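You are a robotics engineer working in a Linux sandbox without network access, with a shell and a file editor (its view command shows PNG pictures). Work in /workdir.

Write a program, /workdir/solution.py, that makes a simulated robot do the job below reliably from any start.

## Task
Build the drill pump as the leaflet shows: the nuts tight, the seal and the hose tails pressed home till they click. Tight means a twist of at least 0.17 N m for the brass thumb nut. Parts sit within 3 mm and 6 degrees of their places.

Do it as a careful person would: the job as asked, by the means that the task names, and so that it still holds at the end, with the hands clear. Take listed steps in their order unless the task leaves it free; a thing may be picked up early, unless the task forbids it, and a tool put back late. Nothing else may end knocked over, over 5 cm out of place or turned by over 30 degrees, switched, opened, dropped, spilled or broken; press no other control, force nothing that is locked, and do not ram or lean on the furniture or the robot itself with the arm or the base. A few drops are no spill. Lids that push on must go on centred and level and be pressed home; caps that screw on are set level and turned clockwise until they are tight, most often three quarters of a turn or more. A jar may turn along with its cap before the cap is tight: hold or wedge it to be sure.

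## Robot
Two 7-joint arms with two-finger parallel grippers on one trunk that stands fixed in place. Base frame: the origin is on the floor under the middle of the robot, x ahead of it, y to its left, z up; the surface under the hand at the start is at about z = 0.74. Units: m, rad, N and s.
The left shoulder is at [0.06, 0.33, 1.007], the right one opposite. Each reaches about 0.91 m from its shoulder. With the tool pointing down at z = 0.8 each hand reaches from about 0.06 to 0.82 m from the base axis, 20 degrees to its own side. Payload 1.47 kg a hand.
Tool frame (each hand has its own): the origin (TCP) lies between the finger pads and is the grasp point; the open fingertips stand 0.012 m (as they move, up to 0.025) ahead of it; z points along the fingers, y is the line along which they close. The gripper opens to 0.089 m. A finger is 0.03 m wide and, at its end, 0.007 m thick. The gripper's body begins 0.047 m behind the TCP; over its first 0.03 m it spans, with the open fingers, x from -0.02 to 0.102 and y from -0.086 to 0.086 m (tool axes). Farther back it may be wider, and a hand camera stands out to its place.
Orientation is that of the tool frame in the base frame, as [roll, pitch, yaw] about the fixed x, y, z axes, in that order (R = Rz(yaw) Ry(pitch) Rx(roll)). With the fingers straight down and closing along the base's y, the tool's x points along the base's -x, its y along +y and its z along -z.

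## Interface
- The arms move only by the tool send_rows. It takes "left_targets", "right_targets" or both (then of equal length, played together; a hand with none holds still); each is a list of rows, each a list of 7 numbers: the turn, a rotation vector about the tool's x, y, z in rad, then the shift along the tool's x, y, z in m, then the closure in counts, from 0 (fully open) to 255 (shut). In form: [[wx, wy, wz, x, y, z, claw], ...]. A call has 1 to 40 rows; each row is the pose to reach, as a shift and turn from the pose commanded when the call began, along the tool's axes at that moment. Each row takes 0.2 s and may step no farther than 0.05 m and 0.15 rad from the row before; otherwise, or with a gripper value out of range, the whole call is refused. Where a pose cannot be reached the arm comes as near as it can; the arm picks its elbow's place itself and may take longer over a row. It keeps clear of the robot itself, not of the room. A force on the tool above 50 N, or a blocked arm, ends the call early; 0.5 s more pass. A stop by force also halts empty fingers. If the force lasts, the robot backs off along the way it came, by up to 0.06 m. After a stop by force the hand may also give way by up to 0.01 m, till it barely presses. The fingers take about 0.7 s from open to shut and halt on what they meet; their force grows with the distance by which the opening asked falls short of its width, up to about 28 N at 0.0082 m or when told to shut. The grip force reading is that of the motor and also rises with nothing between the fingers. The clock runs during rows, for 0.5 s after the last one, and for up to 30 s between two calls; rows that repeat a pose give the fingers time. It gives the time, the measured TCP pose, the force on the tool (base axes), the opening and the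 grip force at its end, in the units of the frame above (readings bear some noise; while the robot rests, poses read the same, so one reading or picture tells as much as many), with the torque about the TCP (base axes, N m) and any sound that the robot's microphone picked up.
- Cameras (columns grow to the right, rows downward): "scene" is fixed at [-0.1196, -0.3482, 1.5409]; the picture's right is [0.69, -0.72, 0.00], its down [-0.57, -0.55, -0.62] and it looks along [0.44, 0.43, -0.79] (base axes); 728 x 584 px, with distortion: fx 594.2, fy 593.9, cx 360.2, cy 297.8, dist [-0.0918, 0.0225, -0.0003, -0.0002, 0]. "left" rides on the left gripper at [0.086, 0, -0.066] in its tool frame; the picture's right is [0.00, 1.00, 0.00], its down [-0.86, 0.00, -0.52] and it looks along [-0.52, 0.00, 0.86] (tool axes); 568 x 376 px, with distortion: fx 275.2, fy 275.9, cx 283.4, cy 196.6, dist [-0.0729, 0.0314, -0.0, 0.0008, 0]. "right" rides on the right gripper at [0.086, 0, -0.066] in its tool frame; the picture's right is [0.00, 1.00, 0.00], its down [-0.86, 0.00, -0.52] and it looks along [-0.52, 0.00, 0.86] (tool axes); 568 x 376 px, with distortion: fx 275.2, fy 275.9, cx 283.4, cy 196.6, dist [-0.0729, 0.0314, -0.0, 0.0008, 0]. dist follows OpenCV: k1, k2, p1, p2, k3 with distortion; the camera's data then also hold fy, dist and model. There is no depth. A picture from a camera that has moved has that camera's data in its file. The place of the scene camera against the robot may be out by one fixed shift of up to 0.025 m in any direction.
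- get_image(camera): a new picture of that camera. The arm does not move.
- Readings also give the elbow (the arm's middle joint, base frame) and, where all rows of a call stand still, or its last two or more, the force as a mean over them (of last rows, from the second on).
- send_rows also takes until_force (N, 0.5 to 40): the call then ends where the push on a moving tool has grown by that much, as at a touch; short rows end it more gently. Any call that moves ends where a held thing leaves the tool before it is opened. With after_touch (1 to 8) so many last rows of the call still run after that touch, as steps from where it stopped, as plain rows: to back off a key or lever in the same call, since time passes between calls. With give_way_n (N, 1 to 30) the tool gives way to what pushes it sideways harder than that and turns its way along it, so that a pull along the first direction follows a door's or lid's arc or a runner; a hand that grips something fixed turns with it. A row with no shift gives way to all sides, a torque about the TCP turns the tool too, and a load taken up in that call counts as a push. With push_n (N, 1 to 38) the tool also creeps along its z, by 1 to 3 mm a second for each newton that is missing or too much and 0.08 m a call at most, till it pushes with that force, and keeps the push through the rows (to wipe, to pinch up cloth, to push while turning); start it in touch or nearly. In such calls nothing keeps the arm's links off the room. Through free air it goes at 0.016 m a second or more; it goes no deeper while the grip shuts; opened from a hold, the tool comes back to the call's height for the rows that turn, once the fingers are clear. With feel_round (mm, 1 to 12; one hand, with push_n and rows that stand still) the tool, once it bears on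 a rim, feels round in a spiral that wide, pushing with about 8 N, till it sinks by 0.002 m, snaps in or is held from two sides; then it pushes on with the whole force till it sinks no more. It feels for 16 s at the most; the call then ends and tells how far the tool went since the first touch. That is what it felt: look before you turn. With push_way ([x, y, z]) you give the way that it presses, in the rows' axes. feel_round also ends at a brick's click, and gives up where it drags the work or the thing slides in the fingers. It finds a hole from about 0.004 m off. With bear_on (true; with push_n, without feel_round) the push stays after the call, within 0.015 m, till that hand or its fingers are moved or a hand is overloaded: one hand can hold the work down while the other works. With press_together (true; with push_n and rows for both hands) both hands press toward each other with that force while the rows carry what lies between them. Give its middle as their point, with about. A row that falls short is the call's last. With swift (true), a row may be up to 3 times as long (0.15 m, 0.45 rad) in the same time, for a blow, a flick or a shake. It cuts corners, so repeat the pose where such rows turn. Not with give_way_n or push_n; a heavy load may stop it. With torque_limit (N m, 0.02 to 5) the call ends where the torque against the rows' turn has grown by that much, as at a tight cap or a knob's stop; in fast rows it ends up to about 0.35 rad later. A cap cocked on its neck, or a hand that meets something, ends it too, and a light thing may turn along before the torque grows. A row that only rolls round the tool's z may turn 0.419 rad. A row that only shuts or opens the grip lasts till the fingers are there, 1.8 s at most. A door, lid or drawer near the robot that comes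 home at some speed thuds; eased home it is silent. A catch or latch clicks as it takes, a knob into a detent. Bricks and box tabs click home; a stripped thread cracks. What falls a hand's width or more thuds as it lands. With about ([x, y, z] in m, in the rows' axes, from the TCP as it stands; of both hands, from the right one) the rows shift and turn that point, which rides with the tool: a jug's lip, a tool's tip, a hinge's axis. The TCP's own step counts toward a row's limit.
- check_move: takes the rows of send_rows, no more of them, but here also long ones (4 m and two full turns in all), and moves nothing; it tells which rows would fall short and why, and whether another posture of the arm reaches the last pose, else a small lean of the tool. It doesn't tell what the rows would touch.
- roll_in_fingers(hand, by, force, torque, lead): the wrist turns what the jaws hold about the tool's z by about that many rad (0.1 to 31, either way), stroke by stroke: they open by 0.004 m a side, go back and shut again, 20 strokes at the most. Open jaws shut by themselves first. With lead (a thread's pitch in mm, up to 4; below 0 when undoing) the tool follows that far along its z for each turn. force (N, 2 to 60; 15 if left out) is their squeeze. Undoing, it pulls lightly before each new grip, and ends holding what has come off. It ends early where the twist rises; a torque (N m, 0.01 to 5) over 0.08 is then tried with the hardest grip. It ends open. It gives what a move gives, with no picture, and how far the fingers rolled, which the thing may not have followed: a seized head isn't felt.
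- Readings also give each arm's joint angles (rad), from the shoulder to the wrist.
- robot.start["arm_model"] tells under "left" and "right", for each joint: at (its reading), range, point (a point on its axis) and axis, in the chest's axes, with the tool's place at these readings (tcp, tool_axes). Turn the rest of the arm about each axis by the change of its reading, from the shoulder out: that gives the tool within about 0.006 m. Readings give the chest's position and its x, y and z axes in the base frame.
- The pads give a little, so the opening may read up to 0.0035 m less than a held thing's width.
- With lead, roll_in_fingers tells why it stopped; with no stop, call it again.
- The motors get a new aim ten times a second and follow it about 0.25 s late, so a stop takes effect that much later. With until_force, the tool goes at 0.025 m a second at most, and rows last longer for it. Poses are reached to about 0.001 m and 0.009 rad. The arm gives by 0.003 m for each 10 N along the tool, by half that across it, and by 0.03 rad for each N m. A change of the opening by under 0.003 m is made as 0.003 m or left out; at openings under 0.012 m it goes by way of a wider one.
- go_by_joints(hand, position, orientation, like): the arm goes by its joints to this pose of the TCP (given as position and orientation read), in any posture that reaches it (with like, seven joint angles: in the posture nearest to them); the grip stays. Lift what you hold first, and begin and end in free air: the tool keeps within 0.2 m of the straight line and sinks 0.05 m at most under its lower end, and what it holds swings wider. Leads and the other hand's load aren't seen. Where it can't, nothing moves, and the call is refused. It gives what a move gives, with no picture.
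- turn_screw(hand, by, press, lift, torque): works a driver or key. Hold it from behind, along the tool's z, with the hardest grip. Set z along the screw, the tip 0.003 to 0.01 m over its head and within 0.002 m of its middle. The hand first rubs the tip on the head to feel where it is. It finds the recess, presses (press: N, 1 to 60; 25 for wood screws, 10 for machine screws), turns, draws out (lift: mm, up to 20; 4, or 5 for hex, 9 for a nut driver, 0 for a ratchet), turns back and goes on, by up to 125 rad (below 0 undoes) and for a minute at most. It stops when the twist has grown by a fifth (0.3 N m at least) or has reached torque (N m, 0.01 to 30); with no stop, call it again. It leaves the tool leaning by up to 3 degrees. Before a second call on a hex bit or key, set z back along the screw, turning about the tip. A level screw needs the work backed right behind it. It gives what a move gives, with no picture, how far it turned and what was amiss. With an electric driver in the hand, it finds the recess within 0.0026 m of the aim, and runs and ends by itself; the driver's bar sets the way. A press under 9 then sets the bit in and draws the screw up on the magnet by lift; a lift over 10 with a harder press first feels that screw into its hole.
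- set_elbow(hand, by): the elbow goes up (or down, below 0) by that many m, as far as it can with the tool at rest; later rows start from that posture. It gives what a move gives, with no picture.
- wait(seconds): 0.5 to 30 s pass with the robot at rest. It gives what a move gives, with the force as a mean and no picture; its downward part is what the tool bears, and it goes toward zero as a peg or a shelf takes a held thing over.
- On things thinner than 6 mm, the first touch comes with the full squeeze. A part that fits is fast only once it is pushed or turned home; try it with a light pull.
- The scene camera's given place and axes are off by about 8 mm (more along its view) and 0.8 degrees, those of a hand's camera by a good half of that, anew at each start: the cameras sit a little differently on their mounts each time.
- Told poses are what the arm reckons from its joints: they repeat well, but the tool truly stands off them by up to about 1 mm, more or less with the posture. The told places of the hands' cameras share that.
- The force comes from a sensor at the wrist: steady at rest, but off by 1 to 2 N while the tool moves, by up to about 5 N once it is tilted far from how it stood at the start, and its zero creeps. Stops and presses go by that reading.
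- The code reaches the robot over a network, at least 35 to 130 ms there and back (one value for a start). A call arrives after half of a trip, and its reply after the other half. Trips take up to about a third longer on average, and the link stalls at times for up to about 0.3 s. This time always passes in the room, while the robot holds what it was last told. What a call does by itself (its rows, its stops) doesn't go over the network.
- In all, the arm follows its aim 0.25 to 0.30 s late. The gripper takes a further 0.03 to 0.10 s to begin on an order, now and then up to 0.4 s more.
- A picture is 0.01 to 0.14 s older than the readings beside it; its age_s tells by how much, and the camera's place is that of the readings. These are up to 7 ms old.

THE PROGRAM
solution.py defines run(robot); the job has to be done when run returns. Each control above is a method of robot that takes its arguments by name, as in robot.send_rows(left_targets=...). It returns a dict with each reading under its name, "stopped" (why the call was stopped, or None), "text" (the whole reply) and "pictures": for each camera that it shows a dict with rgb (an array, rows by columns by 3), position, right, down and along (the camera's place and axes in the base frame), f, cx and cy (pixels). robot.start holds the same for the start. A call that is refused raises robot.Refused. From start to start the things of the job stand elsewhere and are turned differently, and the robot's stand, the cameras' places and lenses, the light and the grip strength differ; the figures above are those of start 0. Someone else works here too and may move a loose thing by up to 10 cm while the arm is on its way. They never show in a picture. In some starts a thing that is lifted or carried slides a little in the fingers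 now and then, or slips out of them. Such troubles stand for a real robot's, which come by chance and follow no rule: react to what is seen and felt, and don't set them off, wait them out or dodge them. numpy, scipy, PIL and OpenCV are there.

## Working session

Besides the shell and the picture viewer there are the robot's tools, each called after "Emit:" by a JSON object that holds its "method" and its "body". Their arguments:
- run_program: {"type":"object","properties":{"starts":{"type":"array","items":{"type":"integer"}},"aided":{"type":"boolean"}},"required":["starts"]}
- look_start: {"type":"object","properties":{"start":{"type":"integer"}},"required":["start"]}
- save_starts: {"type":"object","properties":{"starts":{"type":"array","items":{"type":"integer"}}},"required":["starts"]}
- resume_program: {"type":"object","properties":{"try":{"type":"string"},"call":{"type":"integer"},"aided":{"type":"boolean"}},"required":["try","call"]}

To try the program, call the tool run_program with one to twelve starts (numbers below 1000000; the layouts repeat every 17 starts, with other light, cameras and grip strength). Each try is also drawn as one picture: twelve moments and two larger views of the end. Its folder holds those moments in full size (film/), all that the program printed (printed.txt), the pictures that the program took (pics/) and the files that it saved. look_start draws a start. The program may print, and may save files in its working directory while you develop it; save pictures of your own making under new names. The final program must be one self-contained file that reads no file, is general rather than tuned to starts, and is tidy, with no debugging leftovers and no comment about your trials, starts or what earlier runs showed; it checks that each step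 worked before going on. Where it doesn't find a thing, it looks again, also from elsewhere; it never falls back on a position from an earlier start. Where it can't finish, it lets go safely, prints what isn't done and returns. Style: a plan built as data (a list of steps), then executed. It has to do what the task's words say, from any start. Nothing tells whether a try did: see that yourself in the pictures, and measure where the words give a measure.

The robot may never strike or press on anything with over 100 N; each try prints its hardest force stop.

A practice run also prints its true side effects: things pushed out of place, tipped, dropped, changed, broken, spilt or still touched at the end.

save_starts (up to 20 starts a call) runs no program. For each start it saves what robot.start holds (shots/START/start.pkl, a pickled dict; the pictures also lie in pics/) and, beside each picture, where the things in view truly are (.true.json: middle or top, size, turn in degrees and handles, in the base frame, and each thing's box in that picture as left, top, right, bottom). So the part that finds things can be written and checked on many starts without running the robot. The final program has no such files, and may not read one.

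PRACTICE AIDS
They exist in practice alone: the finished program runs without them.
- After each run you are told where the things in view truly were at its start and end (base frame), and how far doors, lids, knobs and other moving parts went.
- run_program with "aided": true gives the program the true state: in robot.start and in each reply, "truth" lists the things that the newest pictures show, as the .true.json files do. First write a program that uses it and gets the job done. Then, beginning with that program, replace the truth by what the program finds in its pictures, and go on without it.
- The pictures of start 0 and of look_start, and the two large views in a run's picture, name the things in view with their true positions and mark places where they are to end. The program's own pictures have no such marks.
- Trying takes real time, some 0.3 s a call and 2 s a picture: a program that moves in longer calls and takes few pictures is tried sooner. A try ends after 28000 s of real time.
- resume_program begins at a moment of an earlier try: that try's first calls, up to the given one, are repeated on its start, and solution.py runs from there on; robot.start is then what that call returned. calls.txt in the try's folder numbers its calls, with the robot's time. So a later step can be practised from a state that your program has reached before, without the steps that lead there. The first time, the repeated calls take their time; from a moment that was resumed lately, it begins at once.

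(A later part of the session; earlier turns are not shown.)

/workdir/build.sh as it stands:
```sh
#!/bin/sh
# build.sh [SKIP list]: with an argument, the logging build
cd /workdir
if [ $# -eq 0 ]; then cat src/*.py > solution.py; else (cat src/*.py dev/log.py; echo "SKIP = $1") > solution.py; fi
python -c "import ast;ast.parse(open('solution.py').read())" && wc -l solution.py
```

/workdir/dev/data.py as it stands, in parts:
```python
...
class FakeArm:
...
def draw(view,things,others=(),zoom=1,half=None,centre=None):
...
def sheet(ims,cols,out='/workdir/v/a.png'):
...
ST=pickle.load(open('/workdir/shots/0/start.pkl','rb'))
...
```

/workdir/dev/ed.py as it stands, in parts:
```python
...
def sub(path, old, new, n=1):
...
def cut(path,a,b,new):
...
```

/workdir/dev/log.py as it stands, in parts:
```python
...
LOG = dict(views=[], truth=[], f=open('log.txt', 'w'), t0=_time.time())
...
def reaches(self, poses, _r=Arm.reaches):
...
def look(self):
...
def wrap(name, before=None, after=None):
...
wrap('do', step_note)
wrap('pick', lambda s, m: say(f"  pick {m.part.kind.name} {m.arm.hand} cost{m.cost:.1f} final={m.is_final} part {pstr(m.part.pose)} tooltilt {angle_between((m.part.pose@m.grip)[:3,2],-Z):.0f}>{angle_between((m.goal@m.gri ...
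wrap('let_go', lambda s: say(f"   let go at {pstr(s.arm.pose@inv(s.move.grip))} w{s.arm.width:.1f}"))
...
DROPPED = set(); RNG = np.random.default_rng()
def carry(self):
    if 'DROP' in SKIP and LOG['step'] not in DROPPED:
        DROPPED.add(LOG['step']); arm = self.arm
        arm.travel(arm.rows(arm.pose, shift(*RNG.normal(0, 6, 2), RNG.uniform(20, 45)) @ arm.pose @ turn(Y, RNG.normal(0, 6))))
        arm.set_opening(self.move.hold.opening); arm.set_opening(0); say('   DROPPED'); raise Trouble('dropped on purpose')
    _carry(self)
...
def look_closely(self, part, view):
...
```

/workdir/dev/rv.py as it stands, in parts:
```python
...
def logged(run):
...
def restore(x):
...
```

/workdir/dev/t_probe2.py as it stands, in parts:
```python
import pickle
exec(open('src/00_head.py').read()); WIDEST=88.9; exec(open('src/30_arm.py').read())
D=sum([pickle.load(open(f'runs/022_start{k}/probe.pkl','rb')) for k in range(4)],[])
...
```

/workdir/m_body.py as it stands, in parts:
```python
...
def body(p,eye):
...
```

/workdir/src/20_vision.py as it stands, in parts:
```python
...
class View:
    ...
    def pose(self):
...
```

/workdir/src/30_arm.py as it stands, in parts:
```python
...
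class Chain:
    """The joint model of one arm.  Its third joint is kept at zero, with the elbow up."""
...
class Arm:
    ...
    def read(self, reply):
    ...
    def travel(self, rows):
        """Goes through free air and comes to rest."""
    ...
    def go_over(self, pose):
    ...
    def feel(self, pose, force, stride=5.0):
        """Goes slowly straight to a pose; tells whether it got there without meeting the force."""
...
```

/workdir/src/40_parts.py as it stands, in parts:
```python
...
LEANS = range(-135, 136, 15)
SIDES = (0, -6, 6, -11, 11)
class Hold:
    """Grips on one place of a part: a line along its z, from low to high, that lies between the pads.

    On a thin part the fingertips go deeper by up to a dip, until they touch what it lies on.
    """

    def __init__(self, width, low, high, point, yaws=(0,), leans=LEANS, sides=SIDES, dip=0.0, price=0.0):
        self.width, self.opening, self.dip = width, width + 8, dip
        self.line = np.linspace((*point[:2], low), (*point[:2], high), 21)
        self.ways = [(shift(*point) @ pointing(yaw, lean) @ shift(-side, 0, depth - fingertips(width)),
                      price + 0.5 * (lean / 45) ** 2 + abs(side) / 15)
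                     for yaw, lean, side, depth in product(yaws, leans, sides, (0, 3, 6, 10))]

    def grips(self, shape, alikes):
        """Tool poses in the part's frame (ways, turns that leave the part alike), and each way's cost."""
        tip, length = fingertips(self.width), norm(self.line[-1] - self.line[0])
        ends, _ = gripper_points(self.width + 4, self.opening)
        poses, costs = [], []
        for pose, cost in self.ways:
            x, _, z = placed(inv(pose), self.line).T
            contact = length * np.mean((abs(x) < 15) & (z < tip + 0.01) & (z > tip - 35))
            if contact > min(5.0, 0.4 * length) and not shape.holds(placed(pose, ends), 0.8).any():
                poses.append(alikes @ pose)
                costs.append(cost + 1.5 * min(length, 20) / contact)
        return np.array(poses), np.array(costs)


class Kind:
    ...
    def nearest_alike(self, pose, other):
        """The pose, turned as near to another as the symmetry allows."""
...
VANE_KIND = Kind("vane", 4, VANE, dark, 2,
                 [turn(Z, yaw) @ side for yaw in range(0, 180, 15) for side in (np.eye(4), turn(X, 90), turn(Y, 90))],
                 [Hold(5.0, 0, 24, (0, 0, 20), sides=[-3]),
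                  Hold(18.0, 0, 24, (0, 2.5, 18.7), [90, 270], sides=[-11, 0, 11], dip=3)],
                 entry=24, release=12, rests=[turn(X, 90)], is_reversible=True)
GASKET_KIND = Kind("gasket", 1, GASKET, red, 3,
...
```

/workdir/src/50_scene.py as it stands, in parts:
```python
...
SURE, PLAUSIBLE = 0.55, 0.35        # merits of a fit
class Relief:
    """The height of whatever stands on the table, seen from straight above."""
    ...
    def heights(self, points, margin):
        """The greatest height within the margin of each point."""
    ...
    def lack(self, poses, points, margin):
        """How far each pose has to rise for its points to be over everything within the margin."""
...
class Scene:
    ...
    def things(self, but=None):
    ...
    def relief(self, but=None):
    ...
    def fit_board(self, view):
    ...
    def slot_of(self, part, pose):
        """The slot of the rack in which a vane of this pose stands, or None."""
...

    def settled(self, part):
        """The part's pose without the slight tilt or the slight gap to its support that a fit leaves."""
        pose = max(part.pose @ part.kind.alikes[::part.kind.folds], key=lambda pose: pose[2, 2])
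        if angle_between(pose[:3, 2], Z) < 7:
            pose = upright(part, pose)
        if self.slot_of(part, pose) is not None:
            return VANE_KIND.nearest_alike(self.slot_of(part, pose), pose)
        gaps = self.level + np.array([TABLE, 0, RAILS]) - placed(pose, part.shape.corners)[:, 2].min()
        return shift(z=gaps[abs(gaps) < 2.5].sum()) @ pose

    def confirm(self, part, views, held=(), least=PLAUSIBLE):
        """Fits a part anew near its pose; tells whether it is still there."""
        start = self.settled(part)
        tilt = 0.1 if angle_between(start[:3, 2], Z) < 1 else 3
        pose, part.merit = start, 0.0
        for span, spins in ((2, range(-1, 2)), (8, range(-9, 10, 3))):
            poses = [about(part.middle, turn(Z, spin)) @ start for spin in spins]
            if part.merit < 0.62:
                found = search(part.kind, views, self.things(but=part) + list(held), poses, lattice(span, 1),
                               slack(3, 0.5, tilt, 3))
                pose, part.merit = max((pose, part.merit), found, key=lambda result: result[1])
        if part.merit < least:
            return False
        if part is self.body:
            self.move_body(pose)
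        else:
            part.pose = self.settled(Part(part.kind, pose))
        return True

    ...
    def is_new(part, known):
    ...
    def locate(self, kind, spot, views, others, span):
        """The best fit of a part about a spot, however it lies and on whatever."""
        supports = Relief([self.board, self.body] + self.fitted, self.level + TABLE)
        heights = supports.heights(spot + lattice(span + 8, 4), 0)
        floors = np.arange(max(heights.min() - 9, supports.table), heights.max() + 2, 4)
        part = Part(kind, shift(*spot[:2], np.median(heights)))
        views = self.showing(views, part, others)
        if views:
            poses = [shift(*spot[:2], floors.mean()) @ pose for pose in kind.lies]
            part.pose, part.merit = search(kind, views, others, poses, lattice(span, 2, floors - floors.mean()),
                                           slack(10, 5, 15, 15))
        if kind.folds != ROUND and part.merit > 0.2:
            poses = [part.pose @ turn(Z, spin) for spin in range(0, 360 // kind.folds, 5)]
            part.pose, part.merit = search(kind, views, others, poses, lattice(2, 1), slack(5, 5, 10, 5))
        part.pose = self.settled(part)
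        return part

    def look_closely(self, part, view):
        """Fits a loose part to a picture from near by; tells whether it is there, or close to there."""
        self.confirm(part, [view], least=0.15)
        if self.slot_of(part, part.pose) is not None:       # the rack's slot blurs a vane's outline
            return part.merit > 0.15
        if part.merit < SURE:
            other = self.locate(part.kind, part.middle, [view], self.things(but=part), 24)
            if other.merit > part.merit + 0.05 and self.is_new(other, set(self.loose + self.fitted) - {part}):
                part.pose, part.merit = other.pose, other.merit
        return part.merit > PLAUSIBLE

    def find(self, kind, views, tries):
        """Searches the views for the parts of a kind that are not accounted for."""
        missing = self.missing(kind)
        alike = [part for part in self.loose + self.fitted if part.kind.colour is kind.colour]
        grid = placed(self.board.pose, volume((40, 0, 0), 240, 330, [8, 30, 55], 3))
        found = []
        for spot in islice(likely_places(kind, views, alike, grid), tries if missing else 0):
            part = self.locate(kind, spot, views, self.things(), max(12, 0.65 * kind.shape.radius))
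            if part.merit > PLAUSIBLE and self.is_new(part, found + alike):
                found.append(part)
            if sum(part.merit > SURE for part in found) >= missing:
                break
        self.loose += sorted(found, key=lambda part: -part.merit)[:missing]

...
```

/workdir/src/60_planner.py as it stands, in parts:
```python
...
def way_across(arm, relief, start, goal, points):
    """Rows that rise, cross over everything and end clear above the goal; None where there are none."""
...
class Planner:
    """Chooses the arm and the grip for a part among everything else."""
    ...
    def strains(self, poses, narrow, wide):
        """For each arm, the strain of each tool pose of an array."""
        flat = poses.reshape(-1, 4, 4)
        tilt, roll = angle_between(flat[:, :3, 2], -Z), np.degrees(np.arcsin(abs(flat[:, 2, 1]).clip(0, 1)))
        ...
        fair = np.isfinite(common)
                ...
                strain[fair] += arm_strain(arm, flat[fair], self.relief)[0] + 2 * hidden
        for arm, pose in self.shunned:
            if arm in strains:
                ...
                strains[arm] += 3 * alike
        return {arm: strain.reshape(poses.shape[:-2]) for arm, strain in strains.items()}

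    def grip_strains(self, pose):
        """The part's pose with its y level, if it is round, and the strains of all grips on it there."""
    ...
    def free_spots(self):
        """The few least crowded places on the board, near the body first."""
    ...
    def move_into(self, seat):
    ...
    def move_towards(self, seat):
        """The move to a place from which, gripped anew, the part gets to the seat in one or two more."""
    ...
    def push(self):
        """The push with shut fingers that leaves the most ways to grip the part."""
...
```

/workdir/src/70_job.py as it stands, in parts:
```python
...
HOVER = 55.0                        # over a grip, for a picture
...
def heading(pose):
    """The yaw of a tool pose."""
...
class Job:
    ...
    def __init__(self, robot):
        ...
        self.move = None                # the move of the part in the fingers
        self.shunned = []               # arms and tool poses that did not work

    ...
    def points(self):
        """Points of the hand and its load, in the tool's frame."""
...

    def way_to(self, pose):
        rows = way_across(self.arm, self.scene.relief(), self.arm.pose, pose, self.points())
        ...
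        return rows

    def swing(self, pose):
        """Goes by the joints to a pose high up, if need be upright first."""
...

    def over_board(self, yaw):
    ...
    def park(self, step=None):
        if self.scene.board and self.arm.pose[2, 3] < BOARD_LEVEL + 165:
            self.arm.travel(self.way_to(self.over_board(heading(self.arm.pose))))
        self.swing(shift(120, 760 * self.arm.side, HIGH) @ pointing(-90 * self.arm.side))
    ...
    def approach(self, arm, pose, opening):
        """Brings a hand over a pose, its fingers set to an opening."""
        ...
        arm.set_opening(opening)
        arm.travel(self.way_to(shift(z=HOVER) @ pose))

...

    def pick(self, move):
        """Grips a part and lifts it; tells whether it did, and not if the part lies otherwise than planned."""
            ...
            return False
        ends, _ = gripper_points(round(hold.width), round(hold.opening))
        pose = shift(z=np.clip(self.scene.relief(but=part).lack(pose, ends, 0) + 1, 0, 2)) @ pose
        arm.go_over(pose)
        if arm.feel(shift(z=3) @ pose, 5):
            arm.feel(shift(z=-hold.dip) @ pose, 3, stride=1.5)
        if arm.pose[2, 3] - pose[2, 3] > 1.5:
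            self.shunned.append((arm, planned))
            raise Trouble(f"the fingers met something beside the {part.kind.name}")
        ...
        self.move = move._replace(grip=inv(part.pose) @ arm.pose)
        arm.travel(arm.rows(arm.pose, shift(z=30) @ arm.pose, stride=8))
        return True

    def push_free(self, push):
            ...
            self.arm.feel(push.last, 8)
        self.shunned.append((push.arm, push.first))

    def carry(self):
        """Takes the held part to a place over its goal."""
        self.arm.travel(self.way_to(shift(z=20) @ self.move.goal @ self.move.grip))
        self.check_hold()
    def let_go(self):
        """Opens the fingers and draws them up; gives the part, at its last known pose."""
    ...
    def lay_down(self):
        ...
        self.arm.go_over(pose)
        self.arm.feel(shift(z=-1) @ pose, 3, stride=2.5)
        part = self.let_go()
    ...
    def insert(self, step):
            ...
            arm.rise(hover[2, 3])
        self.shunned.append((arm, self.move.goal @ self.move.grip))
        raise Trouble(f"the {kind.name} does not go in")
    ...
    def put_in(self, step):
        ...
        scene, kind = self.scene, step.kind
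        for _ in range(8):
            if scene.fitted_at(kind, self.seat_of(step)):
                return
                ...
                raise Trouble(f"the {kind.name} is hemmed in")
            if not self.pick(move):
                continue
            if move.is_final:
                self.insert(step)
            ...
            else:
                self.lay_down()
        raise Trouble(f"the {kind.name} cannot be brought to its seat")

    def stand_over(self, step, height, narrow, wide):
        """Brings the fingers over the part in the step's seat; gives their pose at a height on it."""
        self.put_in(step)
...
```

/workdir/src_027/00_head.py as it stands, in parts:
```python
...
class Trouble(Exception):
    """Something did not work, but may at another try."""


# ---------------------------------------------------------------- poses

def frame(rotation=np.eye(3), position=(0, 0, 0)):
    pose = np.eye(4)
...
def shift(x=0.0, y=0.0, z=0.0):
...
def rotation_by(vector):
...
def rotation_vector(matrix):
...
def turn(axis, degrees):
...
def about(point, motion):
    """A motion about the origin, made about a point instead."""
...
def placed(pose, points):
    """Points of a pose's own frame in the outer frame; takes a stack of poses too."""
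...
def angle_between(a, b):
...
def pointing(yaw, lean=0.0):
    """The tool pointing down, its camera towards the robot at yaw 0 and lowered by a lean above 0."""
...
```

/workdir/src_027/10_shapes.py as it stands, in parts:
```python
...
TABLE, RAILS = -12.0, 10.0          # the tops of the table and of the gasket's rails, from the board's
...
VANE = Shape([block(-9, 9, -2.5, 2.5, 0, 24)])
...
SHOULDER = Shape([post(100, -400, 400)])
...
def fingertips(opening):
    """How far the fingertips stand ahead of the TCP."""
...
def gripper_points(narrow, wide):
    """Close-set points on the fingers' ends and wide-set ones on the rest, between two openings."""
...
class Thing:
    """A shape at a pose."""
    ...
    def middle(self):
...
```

```bash
cd /workdir; cat > dev/t_last.py <<'E'
# truth of the loose vanes at the end of logged runs, in the board's frame
exec(open('/workdir/dev/rv.py').read())
for run in sys.argv[1:]:
    L=logged(run); T={}
    for x in L[-12:]:
        for t in x['truth']:
            if 'vane' in t['name'] and 'centre' in t: T[t['name']+str(np.round(t['centre'],2))]=t
    print(run,[(np.round(placed(inv(L[-1]['board']),1000*np.array([t['centre']]))[0]).tolist(),t.get('tilt'),t.get('yaw')) for t in T.values()])
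    print('   believed',[(n,np.round(placed(inv(L[-1]['board'])@p,VANE.middle[None])[0]).tolist(),np.round(p[2,:3],2).tolist()) for n,p in L[-1]['loose'] if n=='vane'], 'board',np.round(L[-1]['board'][:3,3]))
E
python dev/t_last.py 028_start2 028_start3 028_start6 028_start7 028_start8; Z=2.5 python dev/rv.py 028_start6 53 64 105; cp v/a.png v/b.png;  Z=2.5 python dev/rv.py 028_start7 53 60 70
```

```text
028_start2 [([35.0, 23.0, 27.0], 0, 89.0), ([54.0, 2.0, 27.0], 0, 2.0), ([-69.0, 148.0, 1.0], 90, -9.0), ([-130.0, 129.0, -740.0], 180, -170.0)]
   believed [('vane', [-69.0, 149.0, 3.0], [-0.05, -1.0, 0.03]), ('vane', [-173.0, -208.0, 1.0], [0.06, 0.99, 0.08])] board [389.  67. 753.]
028_start3 [([34.0, 20.0, 27.0], 0, -90.0), ([-140.0, 151.0, 1.0], 90, -121.0), ([54.0, 1.0, 27.0], 0, 0.0), ([-30.0, 118.0, 8.0], 90, 7.0)]
   believed [('vane', [-30.0, 119.0, 9.0], [1.0, -0.06, 0.02]), ('vane', [-142.0, 152.0, -0.0], [-0.11, 0.99, 0.08])] board [490. -80. 753.]
028_start6 [([36.0, 22.0, 26.0], 0, -91.0), ([-99.0, -146.0, 0.0], 90, 86.0), ([54.0, 1.0, 26.0], 0, -1.0), ([-39.0, 112.0, 0.0], 90, 156.0)]
   believed [('vane', [-40.0, 112.0, 1.0], [-0.07, 0.99, 0.09]), ('vane', [-100.0, -145.0, 4.0], [-0.01, 1.0, 0.09])] board [490.  19. 754.]
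028_start7 [([35.0, 22.0, 27.0], 0, -89.0), ([54.0, 1.0, 27.0], 0, 1.0), ([-59.0, 87.0, 8.0], 90, 6.0), ([-13.0, 104.0, 8.0], 90, 6.0)]
   believed [('vane', [-59.0, 87.0, 9.0], [-1.0, 0.0, 0.03]), ('vane', [-13.0, 104.0, 9.0], [1.0, 0.02, 0.0])] board [440.  19. 753.]
028_start8 [([35.0, 20.0, 28.0], 0, -90.0), ([-157.0, 203.0, 2.0], 90, -97.0), ([13.0, -1.0, 28.0], 0, 0.0), ([53.0, -1.0, 28.0], 0, 0.0)]
   believed [('vane', [-157.0, 203.0, 4.0], [0.0, 0.99, 0.1])] board [491.  21. 752.]
```

View /workdir/v/b.png

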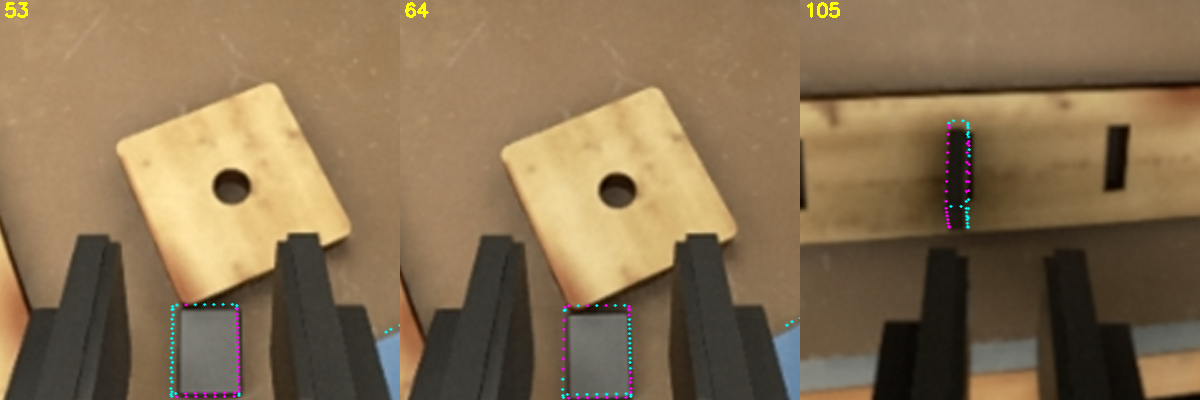

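```bash
cd /workdir; cat > dev/t_x.py <<'E'
exec(open('/workdir/dev/rv.py').read())
L=logged('028_start6')
print([t for t in L[130]['truth'] if 'vane' in t['name']])
ims=[]
for run,n in(('028_start6',53),('028_start6',130),('028_start6',127),('028_start3',121),('028_start7',53),('028_start6',129)):
    x=logged(run)[n]; v,sc,held=restore(x)
    t=min([t for t in x['truth'] if 'vane' in t['name']],key=lambda t:norm(1000*np.array(t['centre'])-x['pose'][:3,3]))
    im=draw(v,[],zoom=7,half=28,centre=1000*np.array(t['centre'])); ims.append(np.clip(im*1.6,0,255).astype(np.uint8)); print(n,t['size'],norm(v.pose[:3,3]-1000*np.array(t['centre'])))
sheet(ims,3)
E
python dev/t_x.py
```

```text
[{'name': 'pump vane', 'centre': [0.526, 0.041, 0.78], 'size': [0.018, 0.005, 0.024], 'yaw': -91.0, 'tilt': 0, 'foot_top_z': [0.768, 0.792]}, {'name': 'pump vane', 'centre': [0.388, -0.131, 0.754], 'size': [0.018, 0.005, 0.024], 'yaw': 89.0, 'tilt': 90, 'foot_top_z': [0.752, 0.757]}, {'name': 'pump vane', 'centre': [0.544, 0.02, 0.78], 'size': [0.018, 0.005, 0.024], 'yaw': -1.0, 'tilt': 0, 'foot_top_z': [0.768, 0.792]}, {'name': 'pump vane', 'centre': [0.451, 0.132, 0.754], 'size': [0.018, 0.005, 0.024], 'yaw': 156.0, 'tilt': 90, 'foot_top_z': [0.752, 0.757]}]
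53 [0.018, 0.005, 0.024] 197.52626157444666
130 [0.018, 0.005, 0.024] 182.28095877467274
127 [0.018, 0.005, 0.024] 166.30644033923716
121 [0.018, 0.005, 0.024] 162.98064764910123
53 [0.018, 0.005, 0.024] 156.46391728820666
129 [0.018, 0.005, 0.024] 195.80322798321035
```

View /workdir/v/a.png

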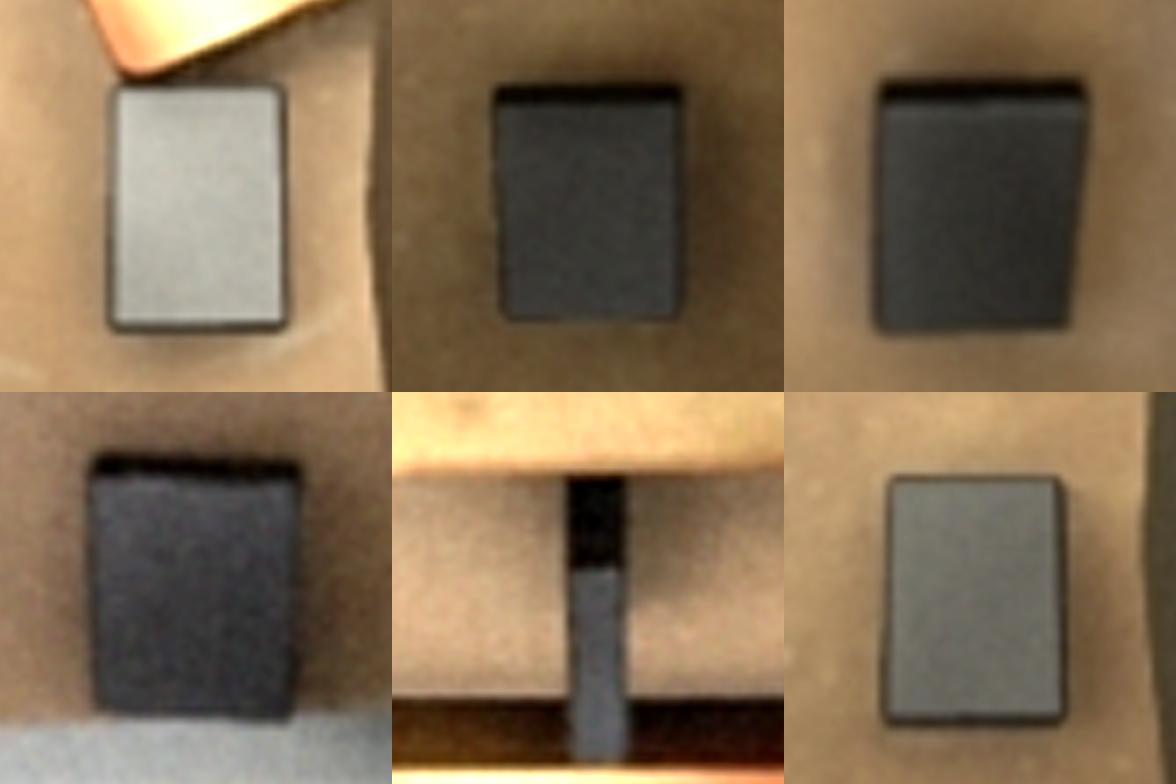

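```bash
cd /workdir; cat > dev/t_hem.py <<'E'
# plan from the last logged scene of runs
exec(open('/workdir/dev/rv.py').read())
def two_arms(x):
    v,sc,held=restore(x); arms=[]
    for h in('left','right'):
        a=FakeArm(h); a.chain=Chain(ST,h); a.side=1 if h=='left' else -1; arms.append(a)
    sc.arms=arms; sc.shoulders=[Thing(SHOULDER, shift(*arm.chain.shoulder)) for arm in arms]; return sc
if sys.argv[0].endswith('t_hem.py'):
  for run in sys.argv[1:]:
    sc=two_arms(logged(run)[-1]); seat=sc.body.pose@turn(Z,180)@shift(19.8,0,16)
    for p in [p for p in sc.loose if p.kind is VANE_KIND]:
        p.pose=sc.settled(p); t0=time.time()
        pl=Planner(sc,p,sc.arms[0],[]); _,st=pl.grip_strains(p.pose)
        print(run,np.round(p.middle),np.round(p.pose[2,:3],2),[(h.width,[int(np.isfinite(s).sum()) for s in d.values()]) for h,d in st.items()],'into %.1f'%pl.move_into(seat).cost,'towards %.1f'%pl.move_towards(seat).cost,'spots',np.round(pl.free_spots())[:,:2].tolist(),'%.1fs'%(time.time()-t0))
E
python dev/t_hem.py 028_start2 028_start3 028_start6 028_start7 028_start8
```

```text
028_start2 [321. 217. 756.] [-0.05 -1.    0.03] [(5.0, [0, 0]), (18.0, [0, 0])] into inf towards inf spots [[304.0, 68.0], [274.0, -67.0], [426.0, 322.0]] 4.4s
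028_start2 [ 215. -139.  753.] [0.06 0.99 0.08] [(5.0, [0, 0]), (18.0, [2, 0])] into inf towards 42.7 spots [[304.0, 68.0], [274.0, -67.0], [426.0, 322.0]] 4.5s
028_start3 [461.  39. 762.] [ 1.   -0.06  0.02] [(5.0, [0, 0]), (18.0, [0, 0])] into inf towards inf spots [[390.0, -170.0], [525.0, 160.0], [390.0, -290.0]] 4.7s
028_start3 [348.  72. 752.] [-0.11  0.99  0.08] [(5.0, [0, 0]), (18.0, [0, 0])] into inf towards inf spots [[390.0, -170.0], [525.0, 160.0], [390.0, -290.0]] 4.7s
028_start6 [451. 131. 754.] [-0.07  0.99  0.09] [(5.0, [0, 0]), (18.0, [0, 0])] into inf towards inf spots [[420.0, 35.0], [556.0, 169.0], [614.0, -101.0]] 4.8s
028_start6 [ 389. -125.  757.] [-0.01  1.    0.09] [(5.0, [0, 0]), (18.0, [47, 35])] into inf towards 26.4 spots [[420.0, 35.0], [556.0, 169.0], [614.0, -101.0]] 4.9s
028_start7 [381. 107. 762.] [-1.    0.    0.03] [(5.0, [10, 10]), (18.0, [0, 0])] into inf towards inf spots [[490.0, 244.0], [370.0, 20.0], [339.0, -100.0]] 4.5s
028_start7 [427. 124. 762.] [1.   0.02 0.  ] [(5.0, [2, 4]), (18.0, [0, 0])] into inf towards inf spots [[490.0, 244.0], [370.0, 20.0], [339.0, -100.0]] 4.3s
028_start8 [333. 223. 756.] [0.   0.99 0.1 ] [(5.0, [0, 0]), (18.0, [11, 63])] into inf towards 20.1 spots [[406.0, -25.0], [377.0, -145.0], [480.0, 261.0]] 4.6s
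```

```bash
cd /workdir; cat > dev/e1.py <<'E'
exec(open('/workdir/dev/ed.py').read())
P='src/40_parts.py'; S='src/50_scene.py'; L='src/60_planner.py'; J='src/70_job.py'
sub(P,'''    On a thin part the fingertips go deeper by up to a dip, until they touch what it lies on.
    """

    def __init__(self, width, low, high, point, yaws=(0,), leans=LEANS, sides=SIDES, dip=0.0, price=0.0):
        self.width, self.opening, self.dip = width, width + 8, dip
        self.line = np.linspace((*point[:2], low), (*point[:2], high), 21)
        self.ways = [(shift(*point) @ pointing(yaw, lean) @ shift(-side, 0, depth - fingertips(width)),''','''    On a thin part the fingertips go deeper by up to a dip, until they touch what it lies on.
    """

    def __init__(self, width, low, high, point, yaws=(0,), leans=LEANS, sides=SIDES, dip=0.0, price=0.0,
                 axes=np.eye(4)):
        self.width, self.opening, self.dip = width, width + 8, dip
        self.line = placed(axes, np.linspace((*point[:2], low), (*point[:2], high), 21))
        self.ways = [(axes @ shift(*point) @ pointing(yaw, lean) @ shift(-side, 0, depth - fingertips(width)),''')
sub(P,'''                  Hold(18.0, 0, 24, (0, 2.5, 18.7), [90, 270], sides=[-11, 0, 11], dip=3)],
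                 entry=24, release=12, rests=[turn(X, 90)], is_reversible=True)''','''                  Hold(5.0, 0, 24, (5, 0, 12), leans=range(-135, -44, 15), sides=[-14, 0, 14], price=3),
                  Hold(17.5, 0, 24, (0, 2.5, 18.7), [90, 270], sides=[-11, 0, 11], dip=6),
                  Hold(23.5, -9, 9, (0, 2.5, 0), [90, 270], range(60, 121, 15), [-14, -7, 0, 7, 14], dip=6,
                       axes=shift(z=12) @ turn(Y, 90))],
                 entry=24, release=12, rests=[turn(X, 90), turn(Y, 90)], is_reversible=True)''')
cut(S,'    def settled(self, part):','    def confirm(self','''    def supports(self):
        return Relief([self.board, self.body] + self.fitted, self.level + TABLE)

    def settled(self, part):
        """The part's pose without the slight tilt or the slight gap to its support that a fit leaves."""
        kind, pose = part.kind, part.pose
        if kind is VANE_KIND and pose[2, 2] < -0.5:
            pose = pose @ kind.alikes[-1]
        for axis in pose[:3, :3].T if kind is VANE_KIND else [pose[:3, 2]]:
            if abs(axis[2]) > 0.985:
                pose = about(part.middle, frame(rotation_by(swing(axis, np.sign(axis[2]) * Z)))) @ pose
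        slot = self.slot_of(part, pose)
        if slot is not None:
            return kind.nearest_alike(slot, pose)
        floors = np.r_[self.level + np.array([TABLE, 0, RAILS]), self.supports().heights(part.middle, 0)]
        gap = min(floors - placed(pose, part.shape.corners)[:, 2].min(), key=abs)
        return shift(z=gap * (abs(gap) < 4)) @ pose

''')
sub(S,'''        supports = Relief([self.board, self.body] + self.fitted, self.level + TABLE)
''','''        supports = self.supports()
''')
sub(S,'''        tilt = 0.1 if angle_between(start[:3, 2], Z) < 1 else 3''','''        tilt = 0.1 if abs(start[2, :3]).max() > 0.9999 else 3''')
cut(S,'        self.confirm(part, [view], least=0.15)','    def find(self','''        is_there = self.confirm(part, [view], least=0.15 if part.kind is VANE_KIND else PLAUSIBLE)
        if part.merit < SURE and self.slot_of(part, part.pose) is None:
            other = self.locate(part.kind, part.middle, [view], self.things(but=part), 24)
            known = set(self.loose + self.fitted) - {part}
            if other.merit > max(PLAUSIBLE, part.merit + 0.05) and self.is_new(other, known):
                part.pose, part.merit = part.kind.nearest_alike(other.pose, part.pose), other.merit
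                return True
        return is_there

''')
cut(L,'        for arm, pose in self.shunned:','        return {arm: strain.reshape','''        for arm, pose, price in self.shunned:
            if arm in strains:
                alike = (norm(flat[:, :2, 3] - pose[:2, 3], axis=1) < 30) & (
                    norm(flat[:, :3, :3] - pose[:3, :3], axis=(1, 2)) < 0.55)
                strains[arm] += price * alike
''')
sub('src/00_head.py','''    """Something did not work, but may at another try."""
''','''    """Something did not work, but may at another try."""


class NoWay(Trouble):
    """An arm cannot get to a pose."""
''')
sub(J,"self.shunned = []               # arms and tool poses that did not work","self.shunned = []               # arms and tool poses that did not work, with the price of another try")
cut(J,'    def way_to(self, pose):','    def swing(self','''    def shun(self, pose, price=4):
        self.shunned.append((self.arm, pose, price))

    def way(self, start, goal, height):
        """Rows to a height over a goal, from where the arm has to be able to go on down to it."""
        rows = way_across(self.arm, self.scene.relief(), start, shift(z=height) @ goal, self.points())
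        if rows is None or not self.arm.reaches([start, *rows, goal]):
            self.shun(goal, 12)
            self.shun(start, 6)
            raise NoWay(f"the {self.arm.hand} arm has no way to its goal")
        return rows

''')
sub(J,"self.arm.travel(self.way_to(self.over_board(heading(self.arm.pose))))","self.arm.travel(self.way(self.arm.pose, self.over_board(heading(self.arm.pose)), 0))")
sub(J,"arm.travel(self.way_to(shift(z=HOVER) @ pose))","arm.travel(self.way(arm.pose, pose, HOVER))")
sub(J,"self.arm.travel(self.way_to(shift(z=20) @ self.move.goal @ self.move.grip))","self.arm.travel(self.way(self.arm.pose, self.move.goal @ self.move.grip, 20))")
sub(J,'''        arm.go_over(pose)
        if arm.feel(shift(z=3) @ pose, 5):''','''        self.way(pose, move.goal @ move.grip, 20)
        arm.go_over(pose)
        if arm.feel(shift(z=3) @ pose, 5):''')
s=open(J).read().replace("self.shunned.append((arm, planned))","self.shun(planned)").replace("self.shunned.append((push.arm, push.first))","self.shun(push.first)").replace("self.shunned.append((arm, self.move.goal @ self.move.grip))","self.shun(self.move.goal @ self.move.grip)"); open(J,'w').write(s)
sub(J,"self.arm.feel(shift(z=-1) @ pose, 3, stride=2.5)","self.arm.feel(shift(z=-3) @ pose, 3, stride=2.5)")
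E
cat dev/ed.py; python dev/e1.py; python dev/t_hem.py 028_start2 028_start3 028_start6 028_start7 028_start8
```

```text
import sys
def sub(path, old, new, n=1):
    s=open('/workdir/src/'+path).read()
    assert s.count(old)>=1, (path, old)
    assert n!=1 or s.count(old)==1, (path, old, s.count(old))
    open('/workdir/src/'+path,'w').write(s.replace(old,new))

def cut(path,a,b,new):
    s=open('/workdir/src/'+path).read(); i=s.index(a); j=s.index(b,i) if b else len(s)
    open('/workdir/src/'+path,'w').write(s[:i]+new+s[j:])
028_start2 [321. 217. 756.] [-0.05 -1.    0.03] [(5.0, [0, 0]), (18.0, [0, 0])] into inf towards inf spots [[304.0, 68.0], [274.0, -67.0], [426.0, 322.0]] 5.2s
028_start2 [ 215. -139.  753.] [0.06 0.99 0.08] [(5.0, [0, 0]), (18.0, [2, 0])] into inf towards 42.7 spots [[304.0, 68.0], [274.0, -67.0], [426.0, 322.0]] 5.2s
028_start3 [461.  39. 762.] [ 1.   -0.06  0.02] [(5.0, [0, 0]), (18.0, [0, 0])] into inf towards inf spots [[390.0, -170.0], [525.0, 160.0], [390.0, -290.0]] 5.0s
028_start3 [348.  72. 752.] [-0.11  0.99  0.08] [(5.0, [0, 0]), (18.0, [0, 0])] into inf towards inf spots [[390.0, -170.0], [525.0, 160.0], [390.0, -290.0]] 5.6s
028_start6 [451. 131. 754.] [-0.07  0.99  0.09] [(5.0, [0, 0]), (18.0, [0, 0])] into inf towards inf spots [[420.0, 35.0], [556.0, 169.0], [614.0, -101.0]] 5.6s
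028_start6 [ 389. -125.  757.] [-0.01  1.    0.09] [(5.0, [0, 0]), (18.0, [47, 35])] into inf towards 26.4 spots [[420.0, 35.0], [556.0, 169.0], [614.0, -101.0]] 4.8s
028_start7 [381. 107. 762.] [-1.    0.    0.03] [(5.0, [10, 10]), (18.0, [0, 0])] into inf towards inf spots [[490.0, 244.0], [370.0, 20.0], [339.0, -100.0]] 4.4s
028_start7 [427. 124. 762.] [1.   0.02 0.  ] [(5.0, [2, 4]), (18.0, [0, 0])] into inf towards inf spots [[490.0, 244.0], [370.0, 20.0], [339.0, -100.0]] 4.6s
028_start8 [333. 223. 756.] [0.   0.99 0.1 ] [(5.0, [0, 0]), (18.0, [11, 63])] into inf towards 20.1 spots [[406.0, -25.0], [377.0, -145.0], [480.0, 261.0]] 4.8sTraceback (most recent call last):
  File "/workdir/dev/e1.py", line 3, in <module>
    sub(P,'''    On a thin part the fingertips go deeper by up to a dip, until they touch what it lies on.
    ~~~^^^^^^^^^^^^^^^^^^^^^^^^^^^^^^^^^^^^^^^^^^^^^^^^^^^^^^^^^^^^^^^^^^^^^^^^^^^^^^^^^^^^^^^^^^^^^^^^^^^
        """
        ^^^
    ...<10 lines>...
            self.line = placed(axes, np.linspace((*point[:2], low), (*point[:2], high), 21))
            ^^^^^^^^^^^^^^^^^^^^^^^^^^^^^^^^^^^^^^^^^^^^^^^^^^^^^^^^^^^^^^^^^^^^^^^^^^^^^^^^
            self.ways = [(axes @ shift(*point) @ pointing(yaw, lean) @ shift(-side, 0, depth - fingertips(width)),''')
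            ^^^^^^^^^^^^^^^^^^^^^^^^^^^^^^^^^^^^^^^^^^^^^^^^^^^^^^^^^^^^^^^^^^^^^^^^^^^^^^^^^^^^^^^^^^^^^^^^^^^^^^^^^^
  File "<string>", line 3, in sub
FileNotFoundError: [Errno 2] No such file or directory: '/workdir/src/src/40_parts.py'
```

```bash
cd /workdir; sed -i "s#'src/#'#g; s#open(J)#open('src/'+J)#; s#open(J,'w')#open('src/'+J,'w')#; s#\[90, 270\], range(60, 121, 15), \[-14#[270], range(-15, 121, 15), [-14#" dev/e1.py; python dev/e1.py; python dev/t_hem.py 028_start2 028_start3 028_start6 028_start7 028_start8
```

```text
028_start2 [321. 217. 755.] [-0. -1.  0.] [(5.0, [0, 0]), (5.0, [0, 0]), (17.5, [0, 0]), (23.5, [0, 2])] into inf towards 29.9 spots [[304.0, 68.0], [274.0, -67.0], [426.0, 322.0]] 11.0s
028_start2 [ 215. -139.  755.] [0. 1. 0.] [(5.0, [0, 0]), (5.0, [0, 0]), (17.5, [10, 0]), (23.5, [0, 0])] into inf towards 28.0 spots [[304.0, 68.0], [274.0, -67.0], [426.0, 322.0]] 10.8s
028_start3 [461.  39. 762.] [ 1. -0.  0.] [(5.0, [0, 0]), (5.0, [6, 6]), (17.5, [0, 0]), (23.5, [8, 8])] into inf towards 23.4 spots [[390.0, -170.0], [525.0, 160.0], [390.0, -290.0]] 11.3s
028_start3 [348.  72. 755.] [-0.  1.  0.] [(5.0, [0, 0]), (5.0, [0, 0]), (17.5, [6, 18]), (23.5, [8, 4])] into inf towards 17.2 spots [[390.0, -170.0], [525.0, 160.0], [390.0, -290.0]] 11.3s
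028_start6 [451. 131. 756.] [-0.  1.  0.] [(5.0, [0, 0]), (5.0, [0, 0]), (17.5, [14, 6]), (23.5, [0, 0])] into inf towards 28.5 spots [[420.0, 35.0], [556.0, 169.0], [614.0, -101.0]] 11.7s
028_start6 [ 389. -125.  756.] [-0.  1.  0.] [(5.0, [0, 0]), (5.0, [0, 0]), (17.5, [29, 24]), (23.5, [32, 34])] into inf towards 20.3 spots [[420.0, 35.0], [556.0, 169.0], [614.0, -101.0]] 11.5s
028_start7 [381. 107. 762.] [-1.  0.  0.] [(5.0, [10, 10]), (5.0, [24, 24]), (17.5, [0, 0]), (23.5, [0, 0])] into inf towards 26.0 spots [[490.0, 244.0], [370.0, 20.0], [339.0, -100.0]] 11.3s
028_start7 [427. 124. 762.] [1. 0. 0.] [(5.0, [2, 4]), (5.0, [12, 40]), (17.5, [0, 0]), (23.5, [25, 15])] into inf towards 25.7 spots [[490.0, 244.0], [370.0, 20.0], [339.0, -100.0]] 11.5s
028_start8 [333. 223. 754.] [0. 1. 0.] [(5.0, [0, 0]), (5.0, [0, 0]), (17.5, [10, 37]), (23.5, [34, 18])] into inf towards 19.7 spots [[406.0, -25.0], [377.0, -145.0], [480.0, 261.0]] 11.6s
```

```bash
cd /workdir; cat > dev/e1.py <<'E'
exec(open('/workdir/dev/ed.py').read())
J='70_job.py'
cut(J,'    def pick(self, move):','        ends, _ = gripper_points(round(hold.width)','''    def line_up(self, move):
        """Brings the fingers over a part; tells whether the move, seen from there, can go on as planned."""
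        part, planned = move.part, move.part.pose @ move.grip
        with suppress(NoWay):
            self.approach(move.arm, planned, move.hold.opening)
            view = self.arm.look()
            self.scene.fit_board(view)
            if not self.scene.look_closely(part, view):
                self.scene.loose.remove(part)
                raise Trouble(f"the {part.kind.name} is not where it was")
            pose = part.pose @ move.grip
            if norm(pose[:3, 3] - planned[:3, 3]) < 8 and norm(rotation_vector(inv(pose) @ planned)) < 0.2:
                self.way(pose, move.goal @ move.grip, 20)
                return True
        return False

    def pick(self, move):
        """Grips the part under the fingers and lifts it."""
        arm, part, hold, pose = move.arm, move.part, move.hold, move.part.pose @ move.grip
''')
sub(J,'''        self.way(pose, move.goal @ move.grip, 20)
        arm.go_over(pose)
''','''        arm.go_over(pose)
''')
sub(J,"self.shun(planned)","self.shun(pose)",2)
sub(J,'''stride=8))
        return True
''','''stride=8))
''')
sub(J,'''            if not self.pick(move):
                continue
''','''            if not self.line_up(move):
                continue
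            self.pick(move)
''')
sub(J,'''                self.lay_down()
        if self.move:
            self.let_go()''','''                self.lay_down()
        if self.move and arm.width > 2:
            arm.feel(shift(z=min(0, self.scene.relief().lack(arm.pose, self.points(), 0))) @ arm.pose, 3)
        if self.move:
            self.let_go()''')
sub(J,"        for _ in range(8):\n            if scene.fitted_at","        for _ in range(10):\n            if scene.fitted_at")
sub('../dev/log.py',"wrap('pick', lambda","wrap('pick'); wrap('line_up', lambda")
sub('../dev/log.py',"if 'DROP' in SKIP and LOG['step'] not in DROPPED:","if any(w.startswith('DROP') and w[4:] in LOG['step'] for w in SKIP) and LOG['step'] not in DROPPED:")
E
python dev/e1.py; ./build.sh "['tighten','DROPvane','gasket','cover','nut','seal','tail']"; sed -n '/def pick/,/def push_free/p' src/70_job.py
```

```text
1781 solution.py
    def pick(self, move):
        """Grips the part under the fingers and lifts it."""
        arm, part, hold, pose = move.arm, move.part, move.hold, move.part.pose @ move.grip
        ends, _ = gripper_points(round(hold.width), round(hold.opening))
        pose = shift(z=np.clip(self.scene.relief(but=part).lack(pose, ends, 0) + 1, 0, 2)) @ pose
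        arm.go_over(pose)
        if arm.feel(shift(z=3) @ pose, 5):
            arm.feel(shift(z=-hold.dip) @ pose, 3, stride=1.5)
        if arm.pose[2, 3] - pose[2, 3] > 1.5:
            self.shun(pose)
            raise Trouble(f"the fingers met something beside the {part.kind.name}")
        arm.set_opening(0)
        if abs(arm.width - hold.width) > 2.5:
            self.shun(pose)
            raise Trouble(f"the fingers did not get the {part.kind.name}")
        self.scene.loose.remove(part)
        self.move = move._replace(grip=inv(part.pose) @ arm.pose)
        arm.travel(arm.rows(arm.pose, shift(z=30) @ arm.pose, stride=8))

    def push_free(self, push):
```

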